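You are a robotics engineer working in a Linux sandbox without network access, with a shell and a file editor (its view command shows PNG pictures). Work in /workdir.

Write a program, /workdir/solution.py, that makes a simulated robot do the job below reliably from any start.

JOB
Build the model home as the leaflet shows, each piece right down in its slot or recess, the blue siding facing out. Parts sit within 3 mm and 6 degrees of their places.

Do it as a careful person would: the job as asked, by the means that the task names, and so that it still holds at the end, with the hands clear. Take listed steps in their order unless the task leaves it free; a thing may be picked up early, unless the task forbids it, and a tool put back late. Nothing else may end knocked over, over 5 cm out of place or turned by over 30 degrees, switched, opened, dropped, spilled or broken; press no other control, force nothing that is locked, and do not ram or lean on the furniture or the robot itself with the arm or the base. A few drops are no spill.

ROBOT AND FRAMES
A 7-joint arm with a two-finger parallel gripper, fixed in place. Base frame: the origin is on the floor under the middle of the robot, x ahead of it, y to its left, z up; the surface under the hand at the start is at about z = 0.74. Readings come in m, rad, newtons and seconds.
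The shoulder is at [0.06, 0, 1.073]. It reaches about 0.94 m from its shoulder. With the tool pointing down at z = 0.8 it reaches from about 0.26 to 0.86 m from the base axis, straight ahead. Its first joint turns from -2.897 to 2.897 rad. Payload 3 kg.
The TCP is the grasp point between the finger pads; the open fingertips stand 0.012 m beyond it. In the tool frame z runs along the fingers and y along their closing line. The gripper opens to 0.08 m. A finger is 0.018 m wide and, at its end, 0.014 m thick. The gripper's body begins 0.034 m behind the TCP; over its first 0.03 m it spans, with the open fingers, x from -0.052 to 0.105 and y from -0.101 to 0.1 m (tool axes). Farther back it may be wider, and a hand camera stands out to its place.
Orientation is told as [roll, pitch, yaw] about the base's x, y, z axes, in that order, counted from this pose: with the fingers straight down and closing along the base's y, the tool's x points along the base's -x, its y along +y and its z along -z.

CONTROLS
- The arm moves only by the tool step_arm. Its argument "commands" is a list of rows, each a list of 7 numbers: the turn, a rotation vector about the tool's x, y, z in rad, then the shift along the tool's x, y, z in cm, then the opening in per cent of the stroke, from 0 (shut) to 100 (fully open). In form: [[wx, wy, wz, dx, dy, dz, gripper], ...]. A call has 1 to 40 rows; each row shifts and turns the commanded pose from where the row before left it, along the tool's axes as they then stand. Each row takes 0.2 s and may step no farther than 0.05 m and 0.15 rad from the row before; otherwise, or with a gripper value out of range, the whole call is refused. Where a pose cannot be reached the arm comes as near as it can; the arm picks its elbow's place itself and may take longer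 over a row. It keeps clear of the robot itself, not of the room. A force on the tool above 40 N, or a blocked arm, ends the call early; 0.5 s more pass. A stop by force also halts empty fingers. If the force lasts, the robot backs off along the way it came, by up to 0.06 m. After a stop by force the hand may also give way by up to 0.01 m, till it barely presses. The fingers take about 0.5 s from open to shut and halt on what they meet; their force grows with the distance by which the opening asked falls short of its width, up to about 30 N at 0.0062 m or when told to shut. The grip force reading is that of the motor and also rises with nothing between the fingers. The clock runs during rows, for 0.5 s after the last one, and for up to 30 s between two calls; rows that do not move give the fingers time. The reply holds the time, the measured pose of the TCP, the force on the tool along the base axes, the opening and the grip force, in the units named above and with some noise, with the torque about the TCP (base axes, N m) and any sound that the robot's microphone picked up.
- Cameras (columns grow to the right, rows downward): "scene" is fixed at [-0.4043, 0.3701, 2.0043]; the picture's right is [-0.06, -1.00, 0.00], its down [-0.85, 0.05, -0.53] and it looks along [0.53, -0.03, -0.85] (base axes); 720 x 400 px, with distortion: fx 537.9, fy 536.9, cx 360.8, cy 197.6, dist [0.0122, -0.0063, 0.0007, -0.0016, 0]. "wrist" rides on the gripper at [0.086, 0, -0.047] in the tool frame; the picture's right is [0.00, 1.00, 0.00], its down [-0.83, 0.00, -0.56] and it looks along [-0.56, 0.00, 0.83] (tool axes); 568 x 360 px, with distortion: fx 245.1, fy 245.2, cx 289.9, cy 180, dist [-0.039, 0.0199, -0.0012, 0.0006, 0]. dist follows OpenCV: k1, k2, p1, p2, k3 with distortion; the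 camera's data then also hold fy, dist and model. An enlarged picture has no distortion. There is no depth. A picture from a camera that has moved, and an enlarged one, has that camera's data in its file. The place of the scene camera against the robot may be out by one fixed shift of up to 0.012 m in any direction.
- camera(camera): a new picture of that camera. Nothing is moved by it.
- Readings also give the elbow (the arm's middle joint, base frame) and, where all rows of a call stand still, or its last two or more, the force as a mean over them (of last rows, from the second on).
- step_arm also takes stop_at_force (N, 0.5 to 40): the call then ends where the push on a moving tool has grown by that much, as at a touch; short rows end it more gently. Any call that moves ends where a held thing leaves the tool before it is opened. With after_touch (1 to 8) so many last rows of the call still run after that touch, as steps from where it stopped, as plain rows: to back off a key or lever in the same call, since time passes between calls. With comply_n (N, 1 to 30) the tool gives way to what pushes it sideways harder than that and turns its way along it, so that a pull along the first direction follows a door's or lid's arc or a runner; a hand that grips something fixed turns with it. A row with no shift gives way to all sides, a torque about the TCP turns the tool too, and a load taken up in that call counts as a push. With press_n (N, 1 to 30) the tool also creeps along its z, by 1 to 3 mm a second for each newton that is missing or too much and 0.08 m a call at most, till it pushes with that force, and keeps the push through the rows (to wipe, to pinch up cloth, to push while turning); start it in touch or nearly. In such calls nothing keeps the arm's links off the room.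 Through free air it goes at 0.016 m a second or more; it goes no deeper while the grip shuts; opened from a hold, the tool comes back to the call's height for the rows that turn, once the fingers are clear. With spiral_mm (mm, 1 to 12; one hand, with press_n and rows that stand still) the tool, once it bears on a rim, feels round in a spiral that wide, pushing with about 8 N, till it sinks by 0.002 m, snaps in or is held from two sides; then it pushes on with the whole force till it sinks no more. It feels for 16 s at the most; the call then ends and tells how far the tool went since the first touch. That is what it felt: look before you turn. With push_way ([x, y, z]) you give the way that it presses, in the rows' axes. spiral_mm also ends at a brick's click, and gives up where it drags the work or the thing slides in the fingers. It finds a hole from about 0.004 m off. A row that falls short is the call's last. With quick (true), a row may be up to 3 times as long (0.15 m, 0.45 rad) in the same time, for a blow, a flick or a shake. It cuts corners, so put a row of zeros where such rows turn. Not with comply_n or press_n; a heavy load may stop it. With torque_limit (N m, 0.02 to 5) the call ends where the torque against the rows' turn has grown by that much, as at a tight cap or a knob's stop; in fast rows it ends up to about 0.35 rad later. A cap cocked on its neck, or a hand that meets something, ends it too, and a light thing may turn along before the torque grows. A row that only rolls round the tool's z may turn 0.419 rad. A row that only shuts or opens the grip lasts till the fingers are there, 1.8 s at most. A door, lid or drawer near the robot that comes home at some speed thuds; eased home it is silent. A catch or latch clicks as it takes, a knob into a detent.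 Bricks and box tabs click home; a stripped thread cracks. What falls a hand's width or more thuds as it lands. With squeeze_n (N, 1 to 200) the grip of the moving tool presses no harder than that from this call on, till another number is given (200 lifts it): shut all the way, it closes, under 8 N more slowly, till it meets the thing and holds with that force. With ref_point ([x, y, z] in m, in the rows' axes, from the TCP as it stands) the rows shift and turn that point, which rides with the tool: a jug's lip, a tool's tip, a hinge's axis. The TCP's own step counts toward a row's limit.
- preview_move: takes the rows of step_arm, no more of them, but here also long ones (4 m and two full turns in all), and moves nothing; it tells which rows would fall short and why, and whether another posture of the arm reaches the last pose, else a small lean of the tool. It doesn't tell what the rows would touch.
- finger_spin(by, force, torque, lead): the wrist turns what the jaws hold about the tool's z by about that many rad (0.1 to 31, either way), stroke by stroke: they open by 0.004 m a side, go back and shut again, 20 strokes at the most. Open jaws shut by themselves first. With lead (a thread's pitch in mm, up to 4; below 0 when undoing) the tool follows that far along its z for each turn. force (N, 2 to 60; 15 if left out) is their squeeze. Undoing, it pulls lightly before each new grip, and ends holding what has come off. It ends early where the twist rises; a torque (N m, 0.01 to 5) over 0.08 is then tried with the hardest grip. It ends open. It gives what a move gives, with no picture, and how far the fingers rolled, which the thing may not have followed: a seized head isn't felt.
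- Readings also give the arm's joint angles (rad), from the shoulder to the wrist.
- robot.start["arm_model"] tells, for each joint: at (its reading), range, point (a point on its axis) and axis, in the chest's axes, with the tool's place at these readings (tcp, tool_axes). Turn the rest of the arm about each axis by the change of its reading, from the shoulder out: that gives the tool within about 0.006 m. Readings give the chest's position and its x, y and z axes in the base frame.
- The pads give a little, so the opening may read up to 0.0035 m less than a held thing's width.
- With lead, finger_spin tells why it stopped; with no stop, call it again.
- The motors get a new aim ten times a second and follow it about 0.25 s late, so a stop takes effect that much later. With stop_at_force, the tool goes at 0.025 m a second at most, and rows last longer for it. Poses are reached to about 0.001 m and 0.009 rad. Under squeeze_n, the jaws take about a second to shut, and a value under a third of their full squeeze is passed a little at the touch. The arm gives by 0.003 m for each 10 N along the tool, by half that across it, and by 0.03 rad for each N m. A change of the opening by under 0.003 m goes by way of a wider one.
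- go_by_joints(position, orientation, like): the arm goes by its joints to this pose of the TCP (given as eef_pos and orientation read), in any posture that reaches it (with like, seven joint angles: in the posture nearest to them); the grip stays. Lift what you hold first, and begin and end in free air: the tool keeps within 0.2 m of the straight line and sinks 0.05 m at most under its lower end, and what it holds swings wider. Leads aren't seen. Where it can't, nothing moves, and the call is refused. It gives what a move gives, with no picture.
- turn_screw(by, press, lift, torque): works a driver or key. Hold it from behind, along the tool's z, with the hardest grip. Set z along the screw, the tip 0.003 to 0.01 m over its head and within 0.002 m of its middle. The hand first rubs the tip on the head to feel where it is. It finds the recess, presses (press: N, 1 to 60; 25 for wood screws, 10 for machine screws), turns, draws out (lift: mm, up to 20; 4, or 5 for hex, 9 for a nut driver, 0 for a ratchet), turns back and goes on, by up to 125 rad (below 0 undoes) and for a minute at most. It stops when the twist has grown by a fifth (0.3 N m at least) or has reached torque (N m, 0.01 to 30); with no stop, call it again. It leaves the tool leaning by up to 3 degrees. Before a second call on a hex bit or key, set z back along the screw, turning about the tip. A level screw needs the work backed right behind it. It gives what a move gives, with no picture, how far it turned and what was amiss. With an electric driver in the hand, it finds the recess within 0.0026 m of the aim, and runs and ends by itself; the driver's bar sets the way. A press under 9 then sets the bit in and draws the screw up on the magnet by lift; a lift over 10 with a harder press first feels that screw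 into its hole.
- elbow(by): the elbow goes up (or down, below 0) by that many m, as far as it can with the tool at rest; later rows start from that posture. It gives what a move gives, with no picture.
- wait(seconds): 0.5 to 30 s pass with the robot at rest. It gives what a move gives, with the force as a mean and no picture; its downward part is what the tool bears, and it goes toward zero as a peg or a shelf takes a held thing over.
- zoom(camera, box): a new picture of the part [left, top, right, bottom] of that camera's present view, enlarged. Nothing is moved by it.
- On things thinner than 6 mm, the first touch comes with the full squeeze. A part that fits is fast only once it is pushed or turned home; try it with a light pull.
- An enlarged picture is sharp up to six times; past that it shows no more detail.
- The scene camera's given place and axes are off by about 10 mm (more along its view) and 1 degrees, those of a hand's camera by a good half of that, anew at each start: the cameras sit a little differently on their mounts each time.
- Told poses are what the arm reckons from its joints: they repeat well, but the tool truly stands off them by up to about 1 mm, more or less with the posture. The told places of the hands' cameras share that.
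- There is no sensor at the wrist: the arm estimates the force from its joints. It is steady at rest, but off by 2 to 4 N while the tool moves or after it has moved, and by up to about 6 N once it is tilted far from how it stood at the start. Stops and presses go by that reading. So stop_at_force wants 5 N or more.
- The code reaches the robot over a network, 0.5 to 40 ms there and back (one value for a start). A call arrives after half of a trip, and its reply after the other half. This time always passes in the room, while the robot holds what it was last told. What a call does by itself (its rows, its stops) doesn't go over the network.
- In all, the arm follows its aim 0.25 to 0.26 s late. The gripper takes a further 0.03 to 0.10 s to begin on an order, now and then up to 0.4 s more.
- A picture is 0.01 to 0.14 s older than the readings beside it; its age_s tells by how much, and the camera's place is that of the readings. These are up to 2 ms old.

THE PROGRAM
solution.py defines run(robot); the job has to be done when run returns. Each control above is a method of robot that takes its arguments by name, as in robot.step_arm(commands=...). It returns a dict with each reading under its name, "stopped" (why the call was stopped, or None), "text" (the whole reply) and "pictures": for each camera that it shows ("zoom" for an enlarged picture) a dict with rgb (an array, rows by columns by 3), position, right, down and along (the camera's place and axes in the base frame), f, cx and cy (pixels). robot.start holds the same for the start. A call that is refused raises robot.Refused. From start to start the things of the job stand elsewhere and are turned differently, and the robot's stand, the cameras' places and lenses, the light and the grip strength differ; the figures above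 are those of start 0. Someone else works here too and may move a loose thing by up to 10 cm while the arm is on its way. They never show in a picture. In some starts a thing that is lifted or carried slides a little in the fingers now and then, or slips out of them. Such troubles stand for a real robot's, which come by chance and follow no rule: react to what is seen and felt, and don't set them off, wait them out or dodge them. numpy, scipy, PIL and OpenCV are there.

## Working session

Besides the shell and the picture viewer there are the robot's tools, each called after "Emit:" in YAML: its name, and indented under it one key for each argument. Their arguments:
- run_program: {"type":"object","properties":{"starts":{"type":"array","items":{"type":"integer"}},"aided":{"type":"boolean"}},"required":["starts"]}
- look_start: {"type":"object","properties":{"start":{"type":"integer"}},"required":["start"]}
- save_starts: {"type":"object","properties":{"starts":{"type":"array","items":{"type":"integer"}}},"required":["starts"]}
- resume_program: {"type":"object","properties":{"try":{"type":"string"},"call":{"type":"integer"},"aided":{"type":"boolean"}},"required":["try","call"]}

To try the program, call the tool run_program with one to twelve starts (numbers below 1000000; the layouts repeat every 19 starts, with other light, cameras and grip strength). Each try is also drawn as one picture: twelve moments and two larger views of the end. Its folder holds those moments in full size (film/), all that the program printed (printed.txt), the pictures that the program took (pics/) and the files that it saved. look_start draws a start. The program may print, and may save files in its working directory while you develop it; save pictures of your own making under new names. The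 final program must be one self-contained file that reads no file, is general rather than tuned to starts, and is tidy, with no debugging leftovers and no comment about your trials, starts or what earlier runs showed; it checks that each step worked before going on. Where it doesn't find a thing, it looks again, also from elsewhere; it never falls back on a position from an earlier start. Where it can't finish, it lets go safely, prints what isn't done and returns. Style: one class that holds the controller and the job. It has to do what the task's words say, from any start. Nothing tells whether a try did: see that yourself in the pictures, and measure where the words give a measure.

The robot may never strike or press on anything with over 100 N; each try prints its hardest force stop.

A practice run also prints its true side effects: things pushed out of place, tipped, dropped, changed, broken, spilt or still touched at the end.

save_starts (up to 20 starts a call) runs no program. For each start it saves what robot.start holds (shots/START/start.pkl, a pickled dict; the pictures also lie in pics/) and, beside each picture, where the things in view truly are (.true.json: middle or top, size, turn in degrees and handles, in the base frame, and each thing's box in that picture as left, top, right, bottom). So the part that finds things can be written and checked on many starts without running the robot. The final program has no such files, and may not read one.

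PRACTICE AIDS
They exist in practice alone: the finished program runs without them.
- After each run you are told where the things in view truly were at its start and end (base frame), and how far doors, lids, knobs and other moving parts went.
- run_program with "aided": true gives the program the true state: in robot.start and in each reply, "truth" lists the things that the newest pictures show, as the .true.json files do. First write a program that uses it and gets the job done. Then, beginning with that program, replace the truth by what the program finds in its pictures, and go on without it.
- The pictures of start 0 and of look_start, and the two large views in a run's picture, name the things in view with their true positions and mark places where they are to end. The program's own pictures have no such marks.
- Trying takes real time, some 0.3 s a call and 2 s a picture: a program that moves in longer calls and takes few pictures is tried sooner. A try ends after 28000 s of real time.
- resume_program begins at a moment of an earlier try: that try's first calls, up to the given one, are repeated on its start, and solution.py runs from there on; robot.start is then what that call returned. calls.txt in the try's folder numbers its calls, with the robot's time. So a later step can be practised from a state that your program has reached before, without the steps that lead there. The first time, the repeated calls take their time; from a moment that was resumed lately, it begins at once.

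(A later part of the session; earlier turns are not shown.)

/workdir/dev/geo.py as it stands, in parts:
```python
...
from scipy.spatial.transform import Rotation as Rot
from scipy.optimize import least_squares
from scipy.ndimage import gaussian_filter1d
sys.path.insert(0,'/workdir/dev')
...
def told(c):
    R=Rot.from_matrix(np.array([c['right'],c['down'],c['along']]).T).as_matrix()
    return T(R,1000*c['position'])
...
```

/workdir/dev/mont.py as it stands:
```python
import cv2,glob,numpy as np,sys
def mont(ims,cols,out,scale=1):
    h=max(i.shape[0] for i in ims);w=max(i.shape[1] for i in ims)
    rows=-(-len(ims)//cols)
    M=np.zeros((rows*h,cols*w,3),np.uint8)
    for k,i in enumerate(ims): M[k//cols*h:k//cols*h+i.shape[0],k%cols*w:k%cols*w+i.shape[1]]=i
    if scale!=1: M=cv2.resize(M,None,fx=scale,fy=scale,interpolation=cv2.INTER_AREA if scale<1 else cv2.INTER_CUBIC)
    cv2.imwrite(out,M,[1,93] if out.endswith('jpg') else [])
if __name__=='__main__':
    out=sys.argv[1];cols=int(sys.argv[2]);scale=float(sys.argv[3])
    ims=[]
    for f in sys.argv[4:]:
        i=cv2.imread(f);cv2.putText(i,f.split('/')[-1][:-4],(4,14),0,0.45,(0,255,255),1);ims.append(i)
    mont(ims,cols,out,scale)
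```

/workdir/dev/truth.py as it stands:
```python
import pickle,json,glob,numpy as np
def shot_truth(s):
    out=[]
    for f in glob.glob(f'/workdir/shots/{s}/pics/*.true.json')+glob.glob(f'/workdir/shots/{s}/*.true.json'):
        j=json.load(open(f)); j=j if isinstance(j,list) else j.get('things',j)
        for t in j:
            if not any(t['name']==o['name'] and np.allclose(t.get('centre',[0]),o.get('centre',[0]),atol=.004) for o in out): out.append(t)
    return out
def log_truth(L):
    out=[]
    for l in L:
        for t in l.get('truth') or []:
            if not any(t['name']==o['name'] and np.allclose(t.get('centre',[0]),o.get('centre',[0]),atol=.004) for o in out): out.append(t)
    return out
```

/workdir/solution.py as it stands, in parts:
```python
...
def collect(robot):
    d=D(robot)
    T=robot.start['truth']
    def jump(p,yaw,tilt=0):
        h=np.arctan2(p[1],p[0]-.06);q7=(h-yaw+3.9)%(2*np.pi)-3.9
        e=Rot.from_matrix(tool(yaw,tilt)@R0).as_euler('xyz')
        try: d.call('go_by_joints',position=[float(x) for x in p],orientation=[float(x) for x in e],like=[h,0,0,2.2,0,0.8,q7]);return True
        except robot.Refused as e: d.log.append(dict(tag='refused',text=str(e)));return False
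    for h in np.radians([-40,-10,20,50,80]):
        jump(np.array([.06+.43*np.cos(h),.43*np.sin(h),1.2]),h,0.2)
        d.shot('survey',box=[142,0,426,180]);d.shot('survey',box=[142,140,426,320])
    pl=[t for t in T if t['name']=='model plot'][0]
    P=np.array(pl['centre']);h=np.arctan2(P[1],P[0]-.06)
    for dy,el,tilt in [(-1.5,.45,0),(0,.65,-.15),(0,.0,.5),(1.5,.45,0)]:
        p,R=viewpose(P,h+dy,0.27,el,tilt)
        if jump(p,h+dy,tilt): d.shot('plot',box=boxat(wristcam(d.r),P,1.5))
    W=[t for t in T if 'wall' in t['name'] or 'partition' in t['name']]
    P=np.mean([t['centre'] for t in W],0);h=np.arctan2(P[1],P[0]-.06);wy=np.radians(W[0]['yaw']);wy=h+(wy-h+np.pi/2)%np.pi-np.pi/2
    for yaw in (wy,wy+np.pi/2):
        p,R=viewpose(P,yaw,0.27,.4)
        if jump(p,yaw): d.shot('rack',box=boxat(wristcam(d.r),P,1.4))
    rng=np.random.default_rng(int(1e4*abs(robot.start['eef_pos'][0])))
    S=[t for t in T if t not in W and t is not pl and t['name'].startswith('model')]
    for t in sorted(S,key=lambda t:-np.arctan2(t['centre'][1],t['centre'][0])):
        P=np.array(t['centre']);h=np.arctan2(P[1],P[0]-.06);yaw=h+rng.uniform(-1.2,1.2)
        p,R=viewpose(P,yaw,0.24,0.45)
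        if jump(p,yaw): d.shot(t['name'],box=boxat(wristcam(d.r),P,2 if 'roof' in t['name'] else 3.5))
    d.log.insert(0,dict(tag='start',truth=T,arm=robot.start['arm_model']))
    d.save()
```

View /workdir/dev/a.jpg

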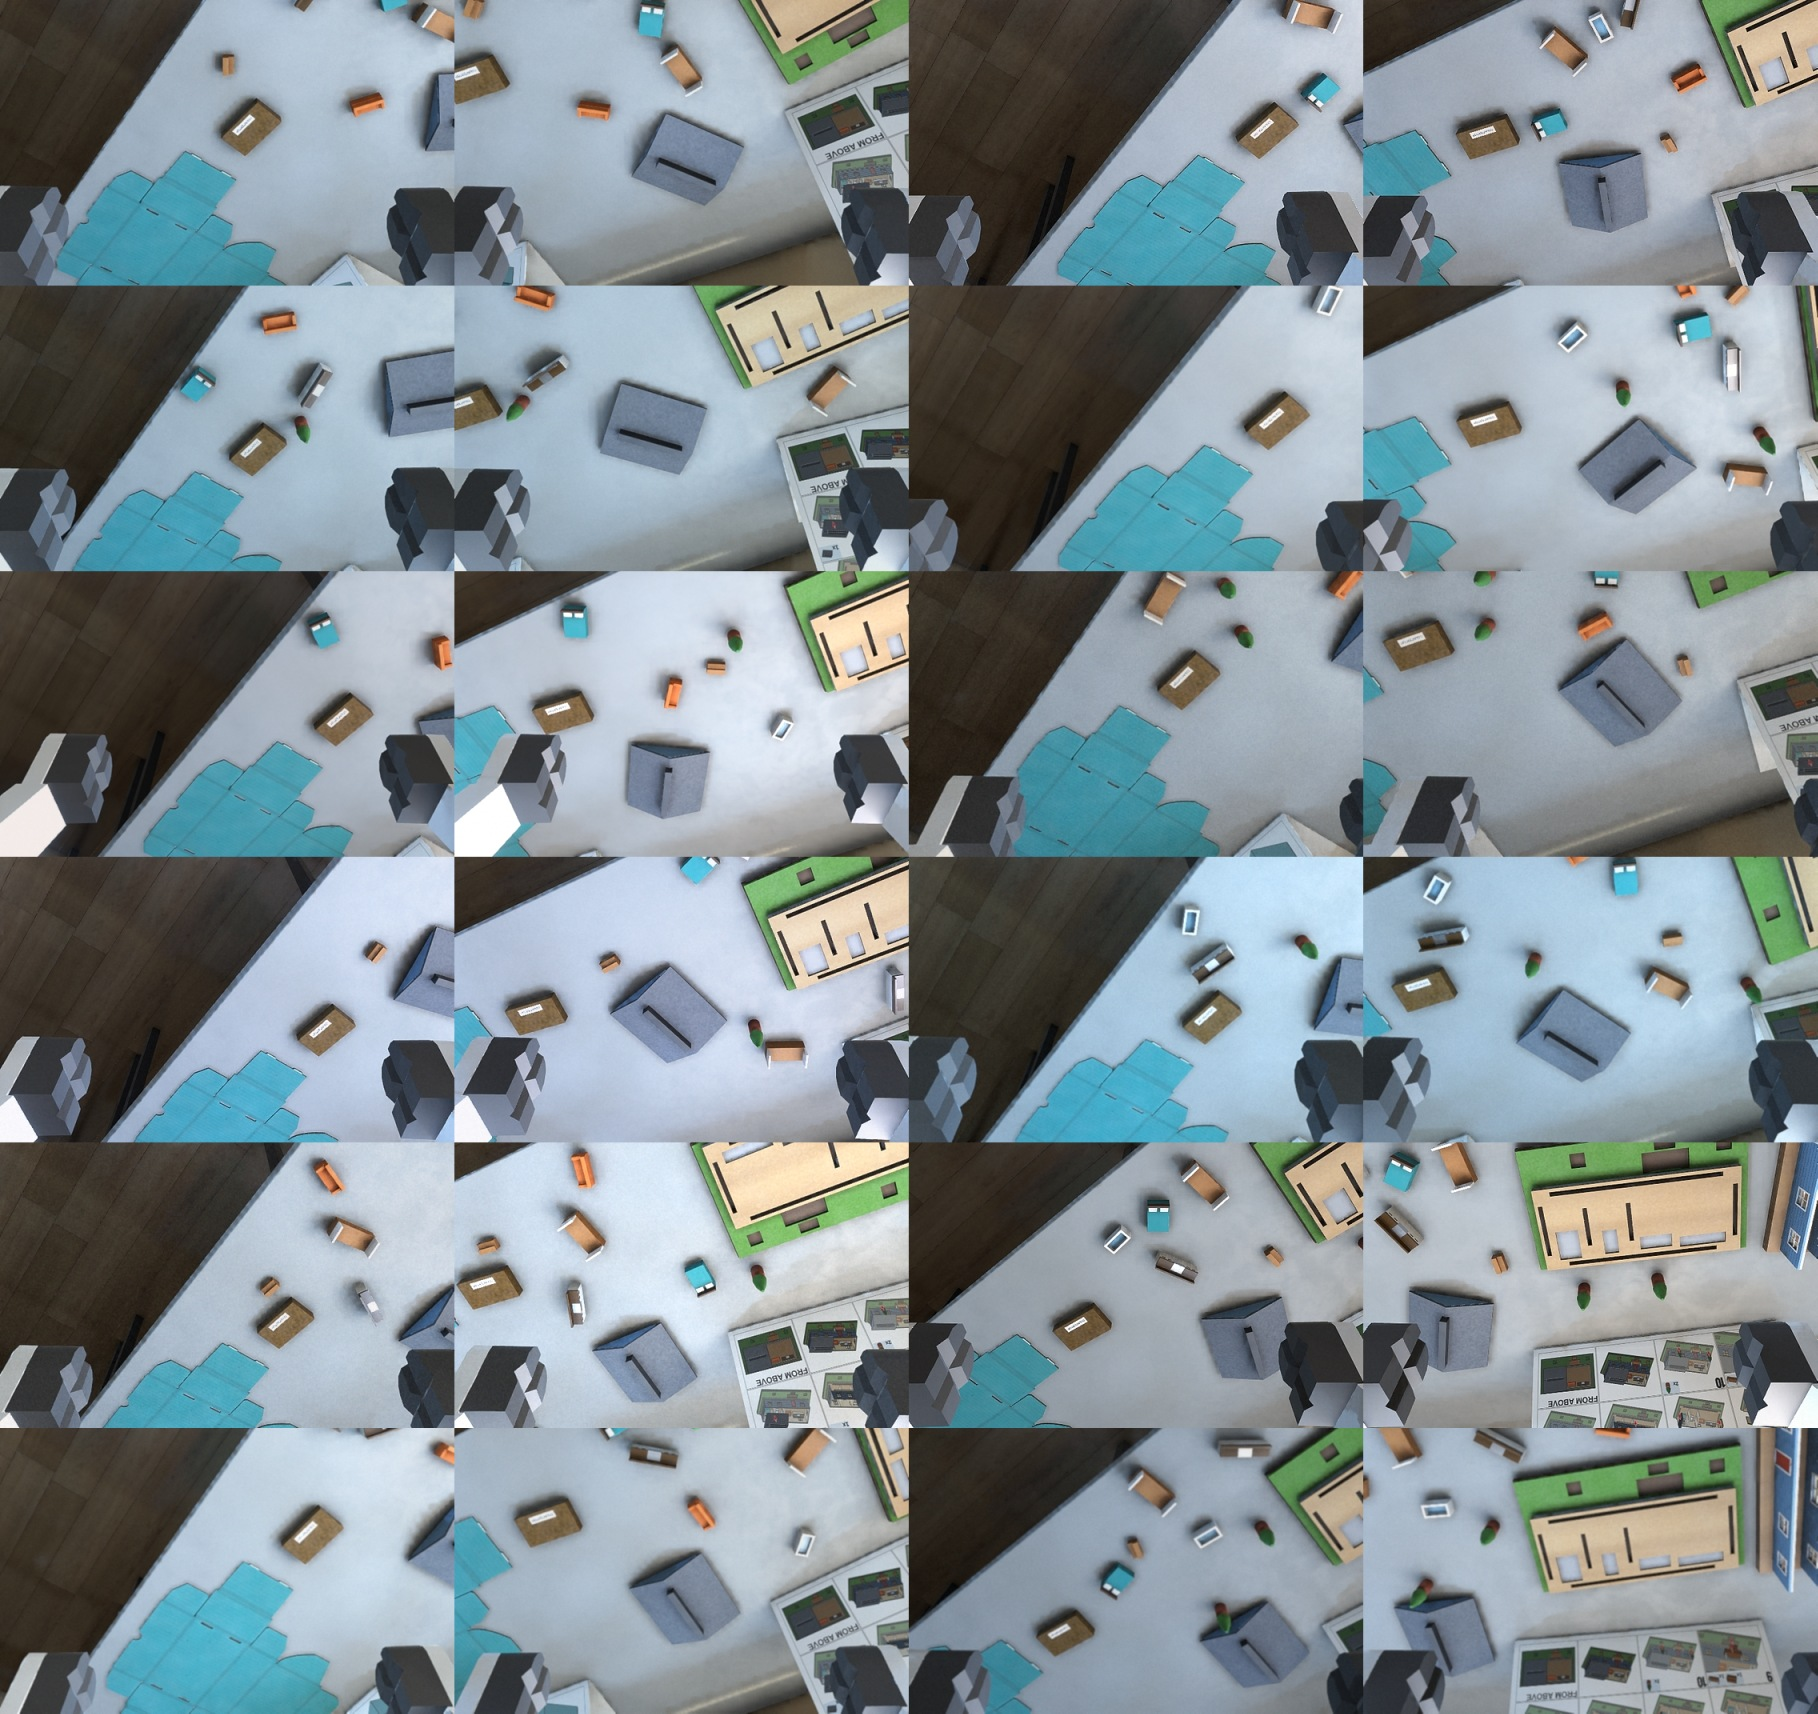

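```bash
mkdir -p /workdir/dev/src; cd /workdir/dev/src; cat > 10_geometry.py <<'E'
"""Builds the model home with a seven-joint arm and its wrist camera.

Every piece is described as a few convex solids. The same solids are matched against the pictures,
hide what lies behind them and keep the hand clear. Lengths are in mm, angles in rad, and a pose
is a 4 x 4 matrix in the robot's base frame.
"""
import functools
import itertools
from types import SimpleNamespace as Record

import cv2
import numpy as np
from scipy.ndimage import gaussian_filter1d
from scipy.spatial.transform import Rotation

TABLE = 740.0
SHOULDER = np.array([60.0, 0.0, 1073.0])
UP = np.array([0.0, 0.0, 1.0])


# ---------------------------------------------------------------- poses

def twist(shift=(0, 0, 0), turn=(0, 0, 0)):
    """The pose with this origin, turned by this rotation vector."""
    pose = np.eye(4)
    pose[:3, :3] = cv2.Rodrigues(np.array(turn, float))[0]
    pose[:3, 3] = shift
    return pose


def at(x=0.0, y=0.0, z=0.0, yaw=0.0):
    return twist((x, y, z), (0, 0, yaw))


def inverse(pose):
    return np.linalg.inv(pose)


def apply(pose, points):
    return np.asarray(points, float) @ pose[:3, :3].T + pose[:3, 3]


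def turn_of(pose):
    return Rotation.from_matrix(pose[:3, :3]).as_rotvec()


def nudged(pose, frame, step):
    """The pose after a shift and a turn (six numbers) along and about the axes of a frame."""
    return frame @ twist(step[:3], step[3:]) @ inverse(frame) @ pose


def unit(vectors):
    return vectors / (np.linalg.norm(vectors, axis=-1, keepdims=True) + 1e-12)


def wrap(angle):
    return (angle + np.pi) % (2 * np.pi) - np.pi


def heading(point):
    return np.arctan2(point[1] - SHOULDER[1], point[0] - SHOULDER[0])


def polar(radius, angle, z):
    return np.array([SHOULDER[0] + radius * np.cos(angle), radius * np.sin(angle), z])


def hand_pose(point, yaw, tilt=0.0):
    """Fingers down, the camera looking along the yaw; a positive tilt raises its view."""
    return at(*point, yaw) @ twist(turn=(0, np.pi - tilt, 0))


def lattice(reach, step, axes=2):
    """Evenly spaced shifts around zero, within the reach along the first few axes."""
    ticks = step * np.arange(-round(reach / step), round(reach / step) + 1)
    return np.array(list(itertools.product(*[ticks] * axes, *[[0.0]] * (3 - axes))))


# ---------------------------------------------------------------- solids and shapes

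def loft(first, second, colour):
    """The convex solid between two rings of corners."""
    first, second = np.array(first, float), np.array(second, float)
    count = len(first)
    middle = (first.mean(0) + second.mean(0)) / 2
    faces, edges = [first, second], []
    for i in range(count):
        j = (i + 1) % count
        faces.append(np.array([first[i], first[j], second[j], second[i]]))
        edges += [(first[i], first[j], 0, 2 + i), (second[i], second[j], 1, 2 + i),
                  (first[j], second[j], 2 + i, 2 + j)]
    normals = unit(np.array([np.cross(f[1] - f[0], f[2] - f[0]) for f in faces]))
    normals *= np.sign([n @ (f[0] - middle) for n, f in zip(normals, faces)])[:, None]
    planes = np.array([[*n, -n @ f[0]] for n, f in zip(normals, faces)])
    return Record(faces=faces, edges=edges, planes=planes, colour=colour)


def oblong(x0, x1, y0, y1, z):
    return [(x0, y0, z), (x1, y0, z), (x1, y1, z), (x0, y1, z)]


def box(x0, x1, y0, y1, z0, z1, colour=None):
    return loft(oblong(x0, x1, y0, y1, z0), oblong(x0, x1, y0, y1, z1), colour)


def cone(r0, z0, r1, z1, colour=None):
    ring = [(np.cos(a), np.sin(a)) for a in np.arange(16) * np.pi / 8]
    return loft([(r0 * c, r0 * s, z0) for c, s in ring], [(r1 * c, r1 * s, z1) for c, s in ring], colour)


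def patch(x, y, length, width, z, colour):
    """A flat mark on a level face, such as the mouth of a slot."""
    return box(x - length / 2, x + length / 2, y - width / 2, y + width / 2, z, z + 0.02, colour)


def gaps(planes, points):
    """For each point and solid, how far the point lies outside it (below zero: inside)."""
    return (np.einsum('nk,sfk->nsf', points, planes[..., :3]) + planes[..., 3]).max(2)


def spread(count):
    return ((np.arange(count) + 0.5) / count)[:, None]


def face_points(face, step):
    if len(face) != 4:
        return (face + face.mean(0)) / 2
    a, b, c, d = face
    u, v = (spread(max(1, round(np.linalg.norm(corner - a) / step))) for corner in (b, d))
    return ((a + (b - a) * u)[None] * (1 - v[:, None]) + (d + (c - d) * u)[None] * v[:, None]).reshape(-1, 3)


def shape(solids, step):
    """Joins solids and samples what can be seen of them: points on edges and on faces."""
    most = max(len(s.planes) for s in solids)
    planes = np.array([np.resize(s.planes, (most, 4)) for s in solids])
    colours = np.array([list(COLOURS).index(s.colour) if s.colour else -1 for s in solids])

    def inside(points):
        gap = gaps(planes, points)
        return np.where(gap.min(1) < 0, gap.argmin(1), -1)

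    edges, skin = [], []
    for solid, colour in zip(solids, colours):
        for start, end, i, j in solid.edges:
            points = start + (end - start) * spread(max(1, round(np.linalg.norm(end - start) / step)))
            way, a, b = unit(end - start), solid.planes[i, :3], solid.planes[j, :3]
            keep, kind = np.zeros(len(points), bool), np.zeros(len(points))
            for one, other in ((a, b), (b, a)):
                inward = unit((one @ other) * one - other)
                bare = inside(points + 0.3 * inward + 0.1 * one) < 0
                level, above = (inside(points - 0.3 * inward + lift * one) for lift in (-0.1, 0.1))
                beside = np.where(above >= 0, above, level)
                differs = (beside >= 0) & (colours[beside] != colour)
                keep |= bare & (differs | (above >= 0) | (level < 0))
                kind = np.maximum(kind, bare * np.where(differs, 2, beside >= 0))
            edges += [[*p, *way, *a, *b, k, colour] for p, k in zip(points[keep], kind[keep])]
        for face, plane in zip(solid.faces, solid.planes):
            points = face_points(face, 1.6 * step)
            skin += [[*p, *plane[:3], colour] for p in points[inside(points + 0.01 * plane[:3]) < 0]]
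    edges, skin = np.array(edges), np.array(skin)
    edges = edges[np.sort(np.unique(np.round(edges[:, :3] + 0.07), axis=0, return_index=True)[1])]
    corners = np.concatenate([face for s in solids for face in s.faces[:2]])
    low, high = corners.min(0), corners.max(0)
    return Record(
        solids=solids, planes=planes, corners=corners, low=low, high=high, middle=(low + high) / 2,
        radius=np.linalg.norm(high - low) / 2, hull=np.concatenate([corners, edges[:, :3], skin[:, :3]]),
        edge=edges[:, :3], way=edges[:, 3:6], sides=edges[:, 6:12].reshape(-1, 2, 3),
        joint=edges[:, 12] == 1, border=edges[:, 12] == 2, edge_colour=edges[:, 13].astype(int),
        skin=skin[:, :3], normal=skin[:, 3:6], skin_colour=skin[:, 6].astype(int))


def moved(solids, pose):
    return [loft(apply(pose, s.faces[0]), apply(pose, s.faces[1]), s.colour) for s in solids]


def hidden(body, pose, eye, points):
    """Which points the body hides from the eye."""
    back = inverse(pose)
    origin = apply(back, eye)
    rays = apply(back, points) - origin
    length = np.linalg.norm(rays, axis=1)
    toward = body.middle - origin
    along = np.clip(rays @ toward / length ** 2, 0, 1)
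    result = np.linalg.norm(rays * along[:, None] - toward, axis=1) < body.radius
    slope = np.einsum('nk,sfk->nsf', rays[result], body.planes[..., :3]) + 1e-9
    crossing = -(body.planes[..., :3] @ origin + body.planes[..., 3]) / slope
    enter = np.where(slope < 0, crossing, 0).max(2)
    leave = np.where(slope > 0, crossing, np.inf).min(2)
    result[result] = ((enter < leave) & (enter < 1 - 0.25 / length[result, None])).any(1)
    return result


def clearance(points, obstacles, limit=60.0):
    """How near the points come to any of the (shape, pose) pairs, up to a limit."""
    least = limit
    for body, pose in obstacles:
        local = apply(inverse(pose), points)
        local = local[((local > body.low - least) & (local < body.high + least)).all(1)]
        if len(local):
            least = min(least, gaps(body.planes, local).min())
    return least


E
cat > 20_kit.py <<'E'
# ---------------------------------------------------------------- the kit and the hand

# Log red / green, log blue / green and log brightness, all against the table, then their spreads.
COLOURS = dict(
    white=(0.05, -0.05, 0.15, 0.08, 0.08, 0.2), cream=(0.1, -0.15, 0.0, 0.08, 0.1, 0.5),
    water=(-0.15, 0.1, 0.0, 0.1, 0.08, 0.3), slate=(-0.05, 0.1, -0.4, 0.08, 0.08, 0.3),
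    blue=(-0.3, 0.25, -0.4, 0.15, 0.12, 0.5), teal=(-0.8, 0.05, -0.2, 0.3, 0.1, 0.5),
    green=(-0.3, -0.7, -0.5, 0.2, 0.2, 0.5), orange=(0.6, -0.6, -0.2, 0.15, 0.2, 0.4),
    wood=(0.35, -0.4, -0.1, 0.12, 0.15, 0.4), floor=(0.2, -0.3, 0.1, 0.08, 0.1, 0.3),
    brown=(0.35, -0.4, -0.8, 0.15, 0.25, 0.5), clay=(0.7, -0.4, -0.8, 0.2, 0.2, 0.5),
    dark=(0.1, -0.1, -1.5, 0.3, 0.3, 0.6))

FLOOR, LAWN = 28.0, 15.6


def wall(length, tab, outside):
    """A wall on its tab; the face toward -y has the given colour."""
    halves = ((-3, 0, outside), (0, 3, 'cream')) if outside != 'cream' else ((-3, 3, 'cream'),)
    return shape([box(-length / 2, length / 2, y0, y1, 10, 66, colour) for y0, y1, colour in halves]
                 + [box(-tab / 2, tab / 2, -3, 3, 0, 10)], 5 if length > 200 else 4)


SHAPES = {
    'sofa': shape([box(-23, 23, -10, 10, 0, 13.6, 'orange'), box(-23, 23, 4.1, 10, 13.6, 23.7, 'orange'),
                   box(-23, -18.3, -10, 4.1, 13.6, 18.8, 'orange'), box(18.3, 23, -10, 4.1, 13.6, 18.8, 'orange')], 2.5),
    'kitchen counter': shape([box(-33, 33, -8.2, 8.2, 0, 21.2, 'white'), box(-33, 33, -8.2, 8.2, 21.2, 24.1, 'brown'),
                              box(-33, 33, 5.7, 8.2, 24.1, 32, 'brown'), box(-9.2, 9.2, -8.2, 3.6, 24.1, 24.3, 'white')], 3),
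    'bed': shape([box(-16, 16, -23, 23, 0, 16.3, 'teal'), box(-16, 16, 20, 23, 16.3, 26.3, 'brown'),
                  box(2.5, 13.5, 11.2, 18.8, 16.3, 19.2, 'white'), box(-13.5, -2.5, 11.2, 18.8, 16.3, 19.2, 'white')], 2.5),
    'bathtub': shape([box(-10, -6.9, -19, 19, 0, 19.4, 'white'), box(6.9, 10, -19, 19, 0, 19.4, 'white'),
                      box(-6.9, 6.9, -19, -15.9, 0, 19.4, 'white'), box(-6.9, 6.9, 15.9, 19, 0, 19.4, 'white'),
                      box(-6.9, 6.9, -15.9, 15.9, 0, 11, 'water')], 2.2),
    'porch': shape([box(-32, 32, -14, 14, 0, 18.3, 'wood'), box(29, 32, -14, 14, 18.3, 36.1, 'white'),
                    box(-32, -29, -14, 14, 18.3, 36.1, 'white')], 3),
    'steps': shape([box(-14, 14, -8, 8, 0, 10.8, 'wood'), box(-14, 14, 0, 8, 10.8, 15.9, 'wood')], 2),
    'tree': shape([cone(10, 0, 10, 20, 'clay'), cone(3.5, 20, 10.7, 29.7, 'green'),
                   cone(10.7, 29.7, 8.1, 43.6, 'green'), cone(8.1, 43.6, 2, 58.2, 'green')], 2.5),
    'roof': shape([loft(*[[(x, -68, 6), (x, 68, 6), (x, 68, 9), (x, 0, 34), (x, -68, 9)] for x in (-69, 69)], 'slate'),
                   box(-50, 50, -6, 6, 31, 45, 'slate'), box(-58, 58, -53, 53, 0, 6)], 5),
    'partition': wall(107, 60, 'cream'),
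    'end wall': wall(107, 80, 'blue'),
    'window wall': wall(280, 220, 'blue'),
    'door wall': wall(280, 240, 'blue'),
}

PLOT = shape(
    [box(-158.2, 158.2, -95.4, 95.4, 0, LAWN, 'green'), box(-145, 145, -40, 90, LAWN, FLOOR, 'floor')]
    + [patch(*mouth, FLOOR, 'dark') for mouth in (
        (0, 82, 220.4, 6.3), (0, -32, 240.4, 6.3), (-137, 25, 6.3, 80.4), (137, 25, 6.3, 80.4),
        (13, 25, 6.3, 60.4), (75, 25, 6.3, 60.4))]
    + [patch(*mouth, FLOOR, 'white') for mouth in (
        (-90, 66, 67, 17), (-22, 61, 47, 21), (44, 53, 21, 39), (106, 51, 33, 47))]
    + [patch(*mouth, LAWN, 'brown') for mouth in (
        (-45, -56.5, 65, 29), (-45, -82, 29, 17), (-125, -72, 21, 21), (75, -72, 21, 21))], 5)

RACK = shape([box(-145, 145, -85, 85, 0, 17, 'wood')], 8)
IN_RACK = [('door wall', at(0, -63, 6.5)), ('window wall', at(0, -21, 6.5)),
           ('partition', at(-75.3, 21, 6.5)), ('partition', at(75.3, 21, 6.5)),
           ('end wall', at(-75.3, 63, 6.5)), ('end wall', at(75.3, 63, 6.5))]
FULL_RACK = shape(RACK.solids + [s for name, pose in IN_RACK for s in moved(SHAPES[name].solids, pose)], 8)

# In the tool frame: the palm, the motor box, the camera and the stalk that carries it.
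PALM = shape([loft(oblong(-19, 19, -101, 101, -34), oblong(-32, 32, -101, 101, -100), None),
              box(-53, -19, -17, 17, -85, -37), box(68, 106, -17, 17, -75, -34), box(19, 68, -17, 17, -85, -50),
              cone(46, -100, 46, -150)], 5)


@functools.lru_cache(maxsize=None)
def fingers(opening, margin=0):
    """Both fingers at an opening in whole mm, grown by a margin on all sides but the inner one."""
    solids = []
    for side in (-1, 1):
        tip, root = (oblong(-half - margin, half + margin, side * opening / 2, side * (opening / 2 + thick + margin), z)
                     for half, thick, z in ((9, 14, 12 + margin), (11, 27, -34)))
        solids.append(loft(tip, root, None))
    return shape(solids, 3)


E
cat > 30_vision.py <<'E'
# ---------------------------------------------------------------- matching shapes to pictures

BINS = 8


def log_colours(rgb):
    """Log red / green, log blue / green and log brightness of each pixel."""
    r, g, b = np.moveaxis(np.log(np.float32(rgb) + 10), -1, 0)
    return np.stack([r - g, b - g, (r + g + b) / 3], -1)


def project(view, points):
    local = apply(inverse(view.camera), points)
    return view.centre + view.focal * local[..., :2] / np.maximum(local[..., 2:], 1)


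def in_frame(view, pixels, margin=4):
    return ((pixels > margin) & (pixels < np.array(view.rgb.shape[1::-1]) - 1 - margin)).all(-1)


def scale(view, point):
    """Pixels to the mm at a point."""
    return view.focal / max(apply(inverse(view.camera), point)[2], 20)


def evidence(view, level):
    """Maps of edges in each direction and of each colour, halved in size with each level."""
    if level not in view.maps:
        if level:
            finer = evidence(view, level - 1)
            maps = [cv2.pyrDown(cv2.dilate(m, np.ones((3, 3))) if i < BINS else m) for i, m in enumerate(finer)]
        else:
            smooth = cv2.GaussianBlur(view.image, (0, 0), 1.0)
            dx, dy = (cv2.Sobel(smooth, cv2.CV_32F, *order, scale=1 / 8) for order in ((1, 0), (0, 1)))
            across = [np.linalg.norm(dx * float(np.cos(a)) + dy * float(np.sin(a)), axis=2)
                      for a in np.arange(BINS) * np.pi / BINS]
            edges = [np.maximum(across[i] - across[i - BINS // 2] - 0.008, 0) for i in range(BINS)]
            tone = log_colours(cv2.GaussianBlur(view.rgb, (0, 0), 0.8)) - view.white
            colours = [1 / (1 + (((tone - np.float32(c[:3])) / np.float32(c[3:])) ** 2).sum(2) / 4) ** 2
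                       for c in COLOURS.values()]
            maps = [255 * m for m in [e / (e + 0.03) for e in edges] + colours]
        view.maps[level] = np.array(maps).astype(np.uint8)
    return view.maps[level]


def in_sight(view, points, screens):
    seen = in_frame(view, project(view, points))
    for body, pose in view.screens + screens:
        seen[seen] = ~hidden(body, pose, view.camera[:3, 3], points[seen])
    return seen


def visible_edges(body, pose, view, screens):
    """The edge points that the view shows, with their pixels, outward normals and weights."""
    facing = np.einsum('nsk,nk->ns', body.sides, apply(inverse(pose), view.camera[:3, 3]) - body.edge) > 0
    outline = (facing.sum(1) == 1) & ~body.joint & ~body.border
    sharp = (body.sides[:, 0] * body.sides[:, 1]).sum(1) < 0.8
    index = np.flatnonzero(facing.any(1) & (outline | body.border | (sharp & (body.edge_colour >= 0))))
    index = index[in_sight(view, apply(pose, body.edge[index]), [(body, pose)] + screens)]
    points = apply(pose, body.edge[index])
    pixels = project(view, points)
    tangent = unit(project(view, points + 0.1 * body.way[index] @ pose[:3, :3].T) - pixels)
    normals = tangent[:, ::-1] * (-1, 1)
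    outward = project(view, points + 0.1 * body.sides[index].sum(1) @ pose[:3, :3].T) - pixels
    normals *= np.where((normals * outward).sum(1) < 0, -1, 1)[:, None]
    return Record(points=points, pixels=pixels, normals=normals, outline=outline[index], colour=body.edge_colour[index],
                  weights=np.where(outline[index] | body.border[index], 1.0, 0.4))


def probes(body, pose, view, screens, margin):
    """Where the view should show what: rows of a point, a map of evidence and a weight."""
    eye = view.camera[:3, 3]
    edges = visible_edges(body, pose, view, screens)
    bins = np.round(np.arctan2(edges.normals[:, 1], edges.normals[:, 0]) * BINS / np.pi) % BINS
    skin, normals = apply(pose, body.skin), body.normal @ pose[:3, :3].T
    weights = (unit(eye - skin) * normals).sum(1) * (0.6 + 0.4 * normals[:, 2])
    shown = (weights > 0.05) & (body.skin_colour >= 0)
    shown[shown] = in_sight(view, skin[shown], [(body, pose)] + screens)
    rim = edges.outline & (edges.colour >= 0)
    around = edges.points[rim] + margin * edges.normals[rim] @ view.camera[:3, :2].T
    free = ~hidden(body, pose, eye, eye + 2 * (around - eye))
    return [np.c_[edges.points, bins, edges.weights],
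            np.c_[skin[shown], BINS + body.skin_colour[shown], weights[shown]],
            np.c_[around[free], BINS + edges.colour[rim][free], np.ones(free.sum())]]


def rate(body, pose, views, screens, shifts, blur, most=120):
    """How well the body matches the views at each shift of the pose, about 0 to 1.

    Edges and colours should be where the body has them, and its colours should end at its outline.
    """
    sums, weights = np.zeros((3, len(shifts))), np.zeros(3)
    for view in views:
        level = int(np.clip(np.round(np.log2(blur * scale(view, apply(pose, body.middle)))), 0, 4))
        maps = evidence(view, level)
        back = inverse(view.camera)
        offsets = np.float32(shifts @ back[:3, :3].T)[:, None]
        for kind, rows in enumerate(probes(body, pose, view, screens, 1.5 + blur)):
            stride = len(rows) // most + 1
            rows = rows[::stride]
            x, y, z = (np.float32(apply(back, rows[:, :3]))[:, k] + offsets[..., k] for k in range(3))
            zoom = float(view.focal / 2 ** level) / z
            u, v = (np.clip(c * zoom + float(mid / 2 ** level + 0.5), 0, size - 1).astype(np.int32)
                    for c, mid, size in zip((x, y), view.centre, maps.shape[:0:-1]))
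            found = maps.ravel()[(rows[:, 3].astype(np.int32) * maps.shape[1] + v) * maps.shape[2] + u]
            sums[kind] += found @ np.float32(stride * rows[:, 4] / 255)
            weights[kind] += stride * rows[:, 4].sum()
    enough = 0.12 * np.array([len(body.edge), 0.5 * len(body.skin), 0.4 * len(body.edge)])
    return np.array([0.7, 0.5, -0.25]) @ (sums / np.maximum(weights, enough)[:, None])


def climb(body, pose, views, screens, blur, finest, frame=None):
    """Improves a pose by ever finer shifts in a frame's x-y plane and turns about its z."""
    while True:
        middle = at(*apply(pose, body.middle))
        if frame is not None:
            middle[:3, :3] = frame[:3, :3]
        shifts = lattice(2 * blur, blur / 1.5) @ middle[:3, :3].T
        trials = [nudged(pose, middle, (0, 0, 0, 0, 0, k * blur / body.radius)) for k in (0, -1, 1, -2, 2)]
        scores = np.array([rate(body, trial, views, screens, shifts, blur, 250) for trial in trials])
        best, shift = np.unravel_index(scores.argmax(), scores.shape)
        pose = at(*shifts[shift]) @ trials[best]
        if blur <= finest:
            return scores.max(), pose
        blur = max(blur / 2, finest)


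def edge_offsets(view, pixels, normals, reach):
    """The way along each normal to the likeliest edge in the picture, and that edge's strength."""
    ticks = np.arange(-reach - 3, reach + 3.01, 0.5)
    profile = 0
    for side in (-2, -1, 0, 1, 2):
        spots = np.float32((pixels + side * normals[:, ::-1] * (1, -1))[:, None] + ticks[:, None] * normals[:, None])
        profile += cv2.remap(view.image, spots[..., 0], spots[..., 1], cv2.INTER_LINEAR,
                             borderMode=cv2.BORDER_REPLICATE) / 5
    slope = 2 * np.linalg.norm(gaussian_filter1d(profile, 1.6, axis=1, order=1), axis=2)
    peaks = (slope >= np.roll(slope, 1, 1)) & (slope > np.roll(slope, -1, 1)) & (abs(ticks) <= reach)
    merit = peaks * np.sqrt(slope) * np.exp(-0.5 * (ticks / (0.6 * reach)) ** 2)
    best, rows = np.clip(merit.argmax(1), 1, len(ticks) - 2), np.arange(len(slope))
    before, top, after = (slope[rows, best + k] for k in (-1, 0, 1))
    between = np.clip(0.5 * (before - after) / np.minimum(before - 2 * top + after, -1e-9), -1, 1)
    return ticks[best] + 0.5 * between, top * (merit.max(1) > 0)


def edge_terms(body, pose, view, screens, reach):
    """Measures the body's edges: for each, the direction in space that it pins down and its miss in mm."""
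    edges = visible_edges(body, pose, view, screens)
    if not len(edges.points):
        return np.zeros((0, 3)), np.zeros((0, 3)), np.zeros(0), np.zeros(0)
    depth = apply(inverse(view.camera), edges.points)[:, 2]
    offsets, strength = edge_offsets(view, edges.pixels, edges.normals, max(2.5, reach * view.focal / np.median(depth)))
    slant = -((edges.pixels - view.centre) * edges.normals).sum(1) / view.focal
    pins = np.c_[edges.normals, slant] @ view.camera[:3, :3].T
    return edges.points, pins, offsets * depth / view.focal, edges.weights * strength ** 2 / (strength ** 2 + 0.02 ** 2)


def levers(frame, points, pins):
    """How far each edge moves along its pin for a shift and a turn in the frame."""
    return np.c_[pins @ frame[:3, :3], np.cross(points - frame[:3, 3], pins) @ frame[:3, :3]]


def robust_step(slopes, misses, weights, reach, play, done):
    """One least-squares step that discounts stray edges and stays near the starting guess."""
    prior = 1 / np.square(play)
    step = np.zeros(len(play))
    for _ in range(4):
        trust = weights / (1 + ((misses - slopes @ step) / (0.3 * reach)) ** 2) ** 2
        trust *= min(1, 60 / (weights.sum() + 1e-9)) / 0.3 ** 2
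        step = np.linalg.solve(slopes.T * trust @ slopes + np.diag(prior), slopes.T * trust @ misses - prior * done)
    return step


def fit(body, pose, views, screens, play, axes=None, reaches=(2.5, 1.8, 1.2, 0.9, 0.9)):
    """Lays the body's edges on those of the pictures; play is the doubt in each shift and turn."""
    frame = at(*apply(pose, body.middle))
    if axes is not None:
        frame[:3, :3] = axes[:3, :3]
    done = np.zeros(6)
    for reach in reaches:
        now = nudged(pose, frame, done)
        points, pins, misses, weights = map(np.concatenate, zip(*(edge_terms(body, now, v, screens, reach) for v in views)))
        done += robust_step(levers(frame, points, pins), misses, weights, reach, play, done)
    return nudged(pose, frame, done)


def support(body, pose, views, screens, within=0.7):
    """The share of the body's visible edges that the pictures show within so many mm."""
    met = count = 0
    for view in views:
        misses, weights = edge_terms(body, pose, view, screens, 2 * within)[2:]
        met += weights[abs(misses) < within].sum()
        count += visible_edges(body, pose, view, screens).weights.sum()
    return met / max(count, 0.05 * len(body.edge))


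E
cat > ../core.py <<'E'
import glob,os,pickle,sys
for f in sorted(glob.glob('/workdir/dev/src/[0-8]*.py')): exec(compile(open(f).read(),f,'exec'))
sys.path.insert(0,'/workdir/dev')
from mont import mont
from truth import log_truth
np.set_printoptions(suppress=True,linewidth=200,precision=2)
def eefpose(r):
    P=np.eye(4);P[:3,:3]=Rotation.from_euler('xyz',r['orientation']).as_matrix()@np.diag([-1.,1,-1]);P[:3,3]=1000*np.array(r['eef_pos']);return P
def oldview(l,white=np.zeros(3,np.float32)):
    c=l['pic'];P=np.eye(4);P[:3,:3]=Rotation.from_matrix(np.array([c['right'],c['down'],c['along']]).T).as_matrix();P[:3,3]=1000*c['position']
    tool=eefpose(l['r'])
    return Record(rgb=c['rgb'],image=np.log(np.float32(c['rgb'])+25),focal=c['f'],centre=np.array([c['cx'],c['cy']]),told=P,camera=P,tool=tool,screens=[(fingers(round(1000*l['r']['width']),3),tool)],maps={},white=white,tag=l['tag'])
def overlay(v,items,screens=[],k=1):
    im=cv2.resize(v.rgb[:,:,::-1],None,fx=k,fy=k,interpolation=cv2.INTER_CUBIC)
    for b,p in items:
        e=visible_edges(b,p,v,screens)
        for q,w in zip(e.pixels,e.weights): cv2.circle(im,tuple(int(x) for x in ((q+.5)*k-.5)*16),14,(255,0,255) if w==1 else (0,255,255),-1,cv2.LINE_AA,4)
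    return im
def tpose(t,z=TABLE): return at(1000*t['centre'][0],1000*t['centre'][1],z,np.radians(t['yaw']))
E
cd /workdir; export OMP_NUM_THREADS=1; cat > dev/t_cal.py <<'E'
import time;t0=time.time()
exec(open('/workdir/dev/core.py').read())
print('build',time.time()-t0,{k:(len(s.edge),len(s.skin)) for k,s in {**SHAPES,'plot':PLOT,'rack':FULL_RACK,'palm':PALM}.items()})
def calibrate(views,plot):
    frame=at(*plot[:3,3]);done=np.zeros(12);play=np.array([8,8,8,.015,.015,.015,20,20,.7,.001,.001,.05])
    for reach in (9,8,6,5,4,3,2,1.5,1.2,.9,.9):
        now=nudged(plot,frame,done[6:]);rows=[]
        for v in views:
            v.camera=v.told@twist(done[:3],done[3:6])
            p,g,m,w=edge_terms(PLOT,now,v,[],reach)
            rows.append((np.c_[-levers(v.camera,p,g),levers(frame,p,g)],m,w))
        S,m,w=map(np.concatenate,zip(*rows))
        done+=robust_step(S,m,w,reach,play/.3,done)
    return twist(done[:3],done[3:6]),nudged(plot,frame,done[6:]),done
out={};ims=[]
for f in sorted(glob.glob('runs/009*/log.pkl')):
    L=pickle.load(open(f,'rb'));T=log_truth(L);s=int(f[14:16])
    V=[oldview(l) for l in L if l['tag']=='plot'];P=tpose([t for t in T if t['name']=='model plot'][0])
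    t0=time.time();M,P2,d=calibrate(V,P)
    print(s,d*np.array([1,1,1,1e3,1e3,1e3]*2),np.array([support(PLOT,P2,[v],[]) for v in V]),'%.1fs'%(time.time()-t0))
    out[s]=(M,P2);ims.append(overlay(V[s%4],[(PLOT,P2)]))
pickle.dump(out,open('dev/cal.pkl','wb'));mont(ims,3,'dev/a.jpg')
E
python3 dev/t_cal.py
```

```text
build 0.9667670726776123 {'sofa': (208, 314), 'kitchen counter': (270, 340), 'bed': (273, 412), 'bathtub': (302, 414), 'porch': (250, 420), 'steps': (148, 218), 'tree': (444, 304), 'roof': (470, 734), 'partition': (218, 398), 'end wall': (329, 460), 'window wall': (466, 718), 'door wall': (470, 722), 'plot': (1326, 2802), 'rack': (820, 1453), 'palm': (730, 1179)}
19 [  3.24   2.52   4.2   -5.56  -5.6    2.07   1.09  -0.14  -0.97  -1.16   0.36 -16.48] [0.97 0.87 0.87 0.92] 0.4s
20 [  1.35   0.24  -4.59   1.89   2.87  16.13  -1.05  -1.52  -0.6   -0.5    2.14 -15.28] [0.46 0.6  0.67 0.63] 0.4s
22 [  7.4   -0.25  -1.63   1.05 -23.49  29.68  -1.05  -0.93  -0.95   0.78   0.4  -38.72] [0.66 0.61 0.39 0.59] 0.4s
24 [ -0.73   3.08   4.05  11.06  13.01 -45.    -1.    -0.73  -0.25   0.53   0.19  28.37] [0.37 0.62 0.41 0.55] 0.4s
25 [-12.95   7.54 -16.98  13.41  46.11 -14.58  -0.37   1.08   0.52   0.13  -0.1   31.59] [0.45 0.42 0.53 0.51] 0.3s
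27 [ 0.52  1.4   2.37  7.65  0.73 -5.71 -1.22  1.81 -0.17 -0.75  0.18  8.73] [0.44 0.6  0.53 0.45] 0.4s
28 [ 1.03  1.86 -5.97 -4.18 -6.32 -1.47  1.41  0.35  0.87  1.94 -0.53 -5.16] [0.96 0.86 0.98 0.96] 0.4s
32 [ 4.54 -0.42  0.97  3.6  -7.93 -5.16 -0.34 -0.73 -1.33 -0.47  0.69  8.23] [0.63 0.62 0.55 0.56] 0.4s
33 [ -2.44  -3.06   0.08  -6.88  -0.59 -13.84  -0.65   0.2   -0.1   -1.55  -1.06  10.28] [0.97 0.92 0.9  0.88] 0.4s
34 [ 1.63  7.66 -7.6  -1.17  2.77 -1.57  2.54 -1.85  7.31  0.4  -1.09  3.18] [0.34 0.67 0.98 0.73] 0.4s
35 [  0.5   -1.93  -3.72   0.06   1.45  27.9   -0.91   0.39  -0.75  -0.11   0.42 -18.13] [0.48 0.47 0.38 0.46] 0.4s
37 [ -1.88  -4.1    0.55 -14.75   1.26  23.79   1.2   -1.26   0.11   0.77   1.31 -31.55] [0.54 0.44 0.51 0.37] 0.4s
```

```bash
cd /workdir; export OMP_NUM_THREADS=1; python3 - <<'E'
p='dev/src/30_vision.py';s=open(p).read()
s=s.replace('''def climb(body, pose, views, screens, blur, finest, frame=None):
    """Improves a pose by ever finer shifts in a frame's x-y plane and turns about its z."""''','''def climb(body, pose, views, screens, blur, finest, frame=None, axes=2):
    """Improves a pose by ever finer shifts along a frame's first few axes and turns about its z."""''').replace("lattice(2 * blur, blur / 1.5) @","lattice(2 * blur, blur / 1.5, axes) @")
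s+='''def calibrate(views, plot):
    """The wrist camera's offset from its told place, and the plot's pose, that explain all the views."""
    marks = []
    for view in views:
        pose = climb(PLOT, plot, [view], [], 7, 1, axes=3)[1]
        pose = fit(PLOT, pose, [view], [], (5, 5, 5, 0.02, 0.02, 0.02), reaches=(1.8, 1.5, 1.2, 0.9, 0.9))
        if support(PLOT, pose, [view], []) > 0.7:
            points = visible_edges(PLOT, pose, view, []).points[::8]
            marks.append((view, apply(inverse(pose), points), project(view, points)))
    play = np.array([8, 8, 8, 0.015, 0.015, 0.015, 30, 30, 1, 0.002, 0.002, 0.1])

    def unpack(x):
        step = x * play
        return twist(step[:3], step[3:6]), nudged(plot, at(*plot[:3, 3]), step[6:])

    def misses(x):
        mount, pose = unpack(x)
        result = [x]
        for view, points, pixels in marks:
            view.camera = view.told @ mount
            result.append((project(view, apply(pose, points)) - pixels).ravel() * 8 / np.sqrt(len(points)))
        return np.concatenate(result)

    return (*unpack(least_squares(misses, np.zeros(12)).x), len(marks))


'''
open(p,'w').write(s)
p='dev/src/10_geometry.py';s=open(p).read()
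s=s.replace("from scipy.spatial","from scipy.optimize import least_squares\nfrom scipy.spatial");open(p,'w').write(s)
E
cat >> dev/core.py <<'E'
def table_white(views):
    t=np.concatenate([log_colours(v.rgb[::6,::6]).reshape(-1,3) for v in views])
    t=t[(t[:,2]>4.7)&(abs(t[:,0]+.08)<.17)&(abs(t[:,1]-.06)<.14)]
    return np.float32(np.median(t,0))
def load(s):
    L=pickle.load(open(f'/workdir/runs/009_start{s}/log.pkl','rb'));T=log_truth(L)
    V=[oldview(l) for l in L if 'pic' in l];w=table_white([v for v in V if v.tag=='survey'])
    for v in V: v.white=w
    return V,T
STARTS=[19,20,22,24,25,27,28,32,33,34,35,37]
E
cat > dev/t_cal.py <<'E'
import time
exec(open('/workdir/dev/core.py').read())
out={};ims=[]
for s in STARTS:
    V,T=load(s);w=V[0].white
    V=[v for v in V if v.tag=='plot'];P=tpose([t for t in T if t['name']=='model plot'][0])
    t0=time.time();M,P2,n=calibrate(V,P)
    print(s,w,n,M[:3,3],1e3*turn_of(M),P2[:3,3]-P[:3,3],1e3*turn_of(P2@inverse(P)),np.array([support(PLOT,P2,[v],[]) for v in V]),'%.1fs'%(time.time()-t0))
    out[s]=(M,P2);ims.append(overlay(V[s%4],[(PLOT,P2)]))
pickle.dump(out,open('dev/cal.pkl','wb'));mont(ims,3,'dev/a.jpg')
E
python3 dev/t_cal.py
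```

```text
19 [-0.08  0.07  5.28] 4 [2.9  3.07 4.41] [-4.03 -4.1   1.01] [ 1.11  0.03 -0.98] [ -2.52   1.44 -14.44] [0.96 0.87 0.87 0.93] 1.3s
20 [-0.04  0.06  5.27] 4 [ 3.63 -0.38 -3.36] [-0.83 13.54  6.67] [-1.33 -1.41 -0.92] [ 0.42  1.87 -2.72] [0.94 0.92 0.97 0.91] 1.2s
22 [-0.1   0.07  5.28] 4 [2.01 3.69 1.09] [0.06 2.03 1.12] [-1.03 -0.45 -0.4 ] [ 1.36 -1.11 -0.65] [0.87 0.85 0.96 0.95] 1.1s
24 [-0.05  0.05  5.28] 4 [ 1.58  1.23 15.2 ] [ 0.4   2.39 -6.  ] [ 0.99  0.77 -0.3 ] [-0.81 -2.34 -8.53] [0.94 0.97 0.85 0.9 ] 1.1s
25 [-0.04  0.05  5.33] 4 [ -2.88   4.1  -23.34] [-4.05  3.01 -0.88] [0.52 0.47 0.1 ] [ 3.14 -0.5   4.54] [0.92 0.91 0.96 0.95] 1.2s
27 [-0.06  0.05  5.21] 4 [-9.01 -1.05  2.76] [ 3.75 -3.39 -2.85] [-0.73  1.2  -0.09] [-2.42  2.03  4.71] [0.95 0.88 0.87 0.95] 1.1s
28 [-0.05  0.08  5.33] 4 [ 0.82  1.81 -5.71] [-3.99 -5.67 -2.05] [1.43 0.33 0.61] [ 2.31 -0.56 -4.51] [0.96 0.88 0.98 0.96] 1.2s
32 [-0.14  0.09  5.3 ] 4 [3.97 4.26 4.23] [ 1.91 -9.02 -2.71] [-0.16 -0.36 -1.02] [3.14 2.63 5.03] [0.81 0.93 0.84 0.84] 1.1s
33 [-0.05  0.05  5.33] 4 [-2.68 -2.33  0.33] [-4.31 -0.8  -7.46] [-0.61  0.16 -0.32] [-2.93  1.92  3.72] [0.96 0.92 0.91 0.88] 1.2s
34 [-0.04  0.03  5.21] 4 [ 5.1   3.62 -0.19] [-1.78  1.37  1.56] [-0.45  1.49 -0.7 ] [ 0.32 -0.48 -0.15] [0.95 0.88 0.98 0.97] 1.1s
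35 [-0.07  0.05  5.35] 4 [ -2.23 -10.13  -9.4 ] [ 2.8  21.11  1.42] [-1.13 -0.14 -0.59] [-1.97 -2.21 12.91] [0.76 0.94 0.93 0.84] 1.2s
37 [-0.07  0.07  5.18] 4 [-2.92 -2.34  8.42] [ 3.2  -2.16 -1.53] [ 0.27 -0.61  0.39] [ 2.28 -5.64 -8.62] [0.87 0.87 0.81 0.89] 1.2s
```

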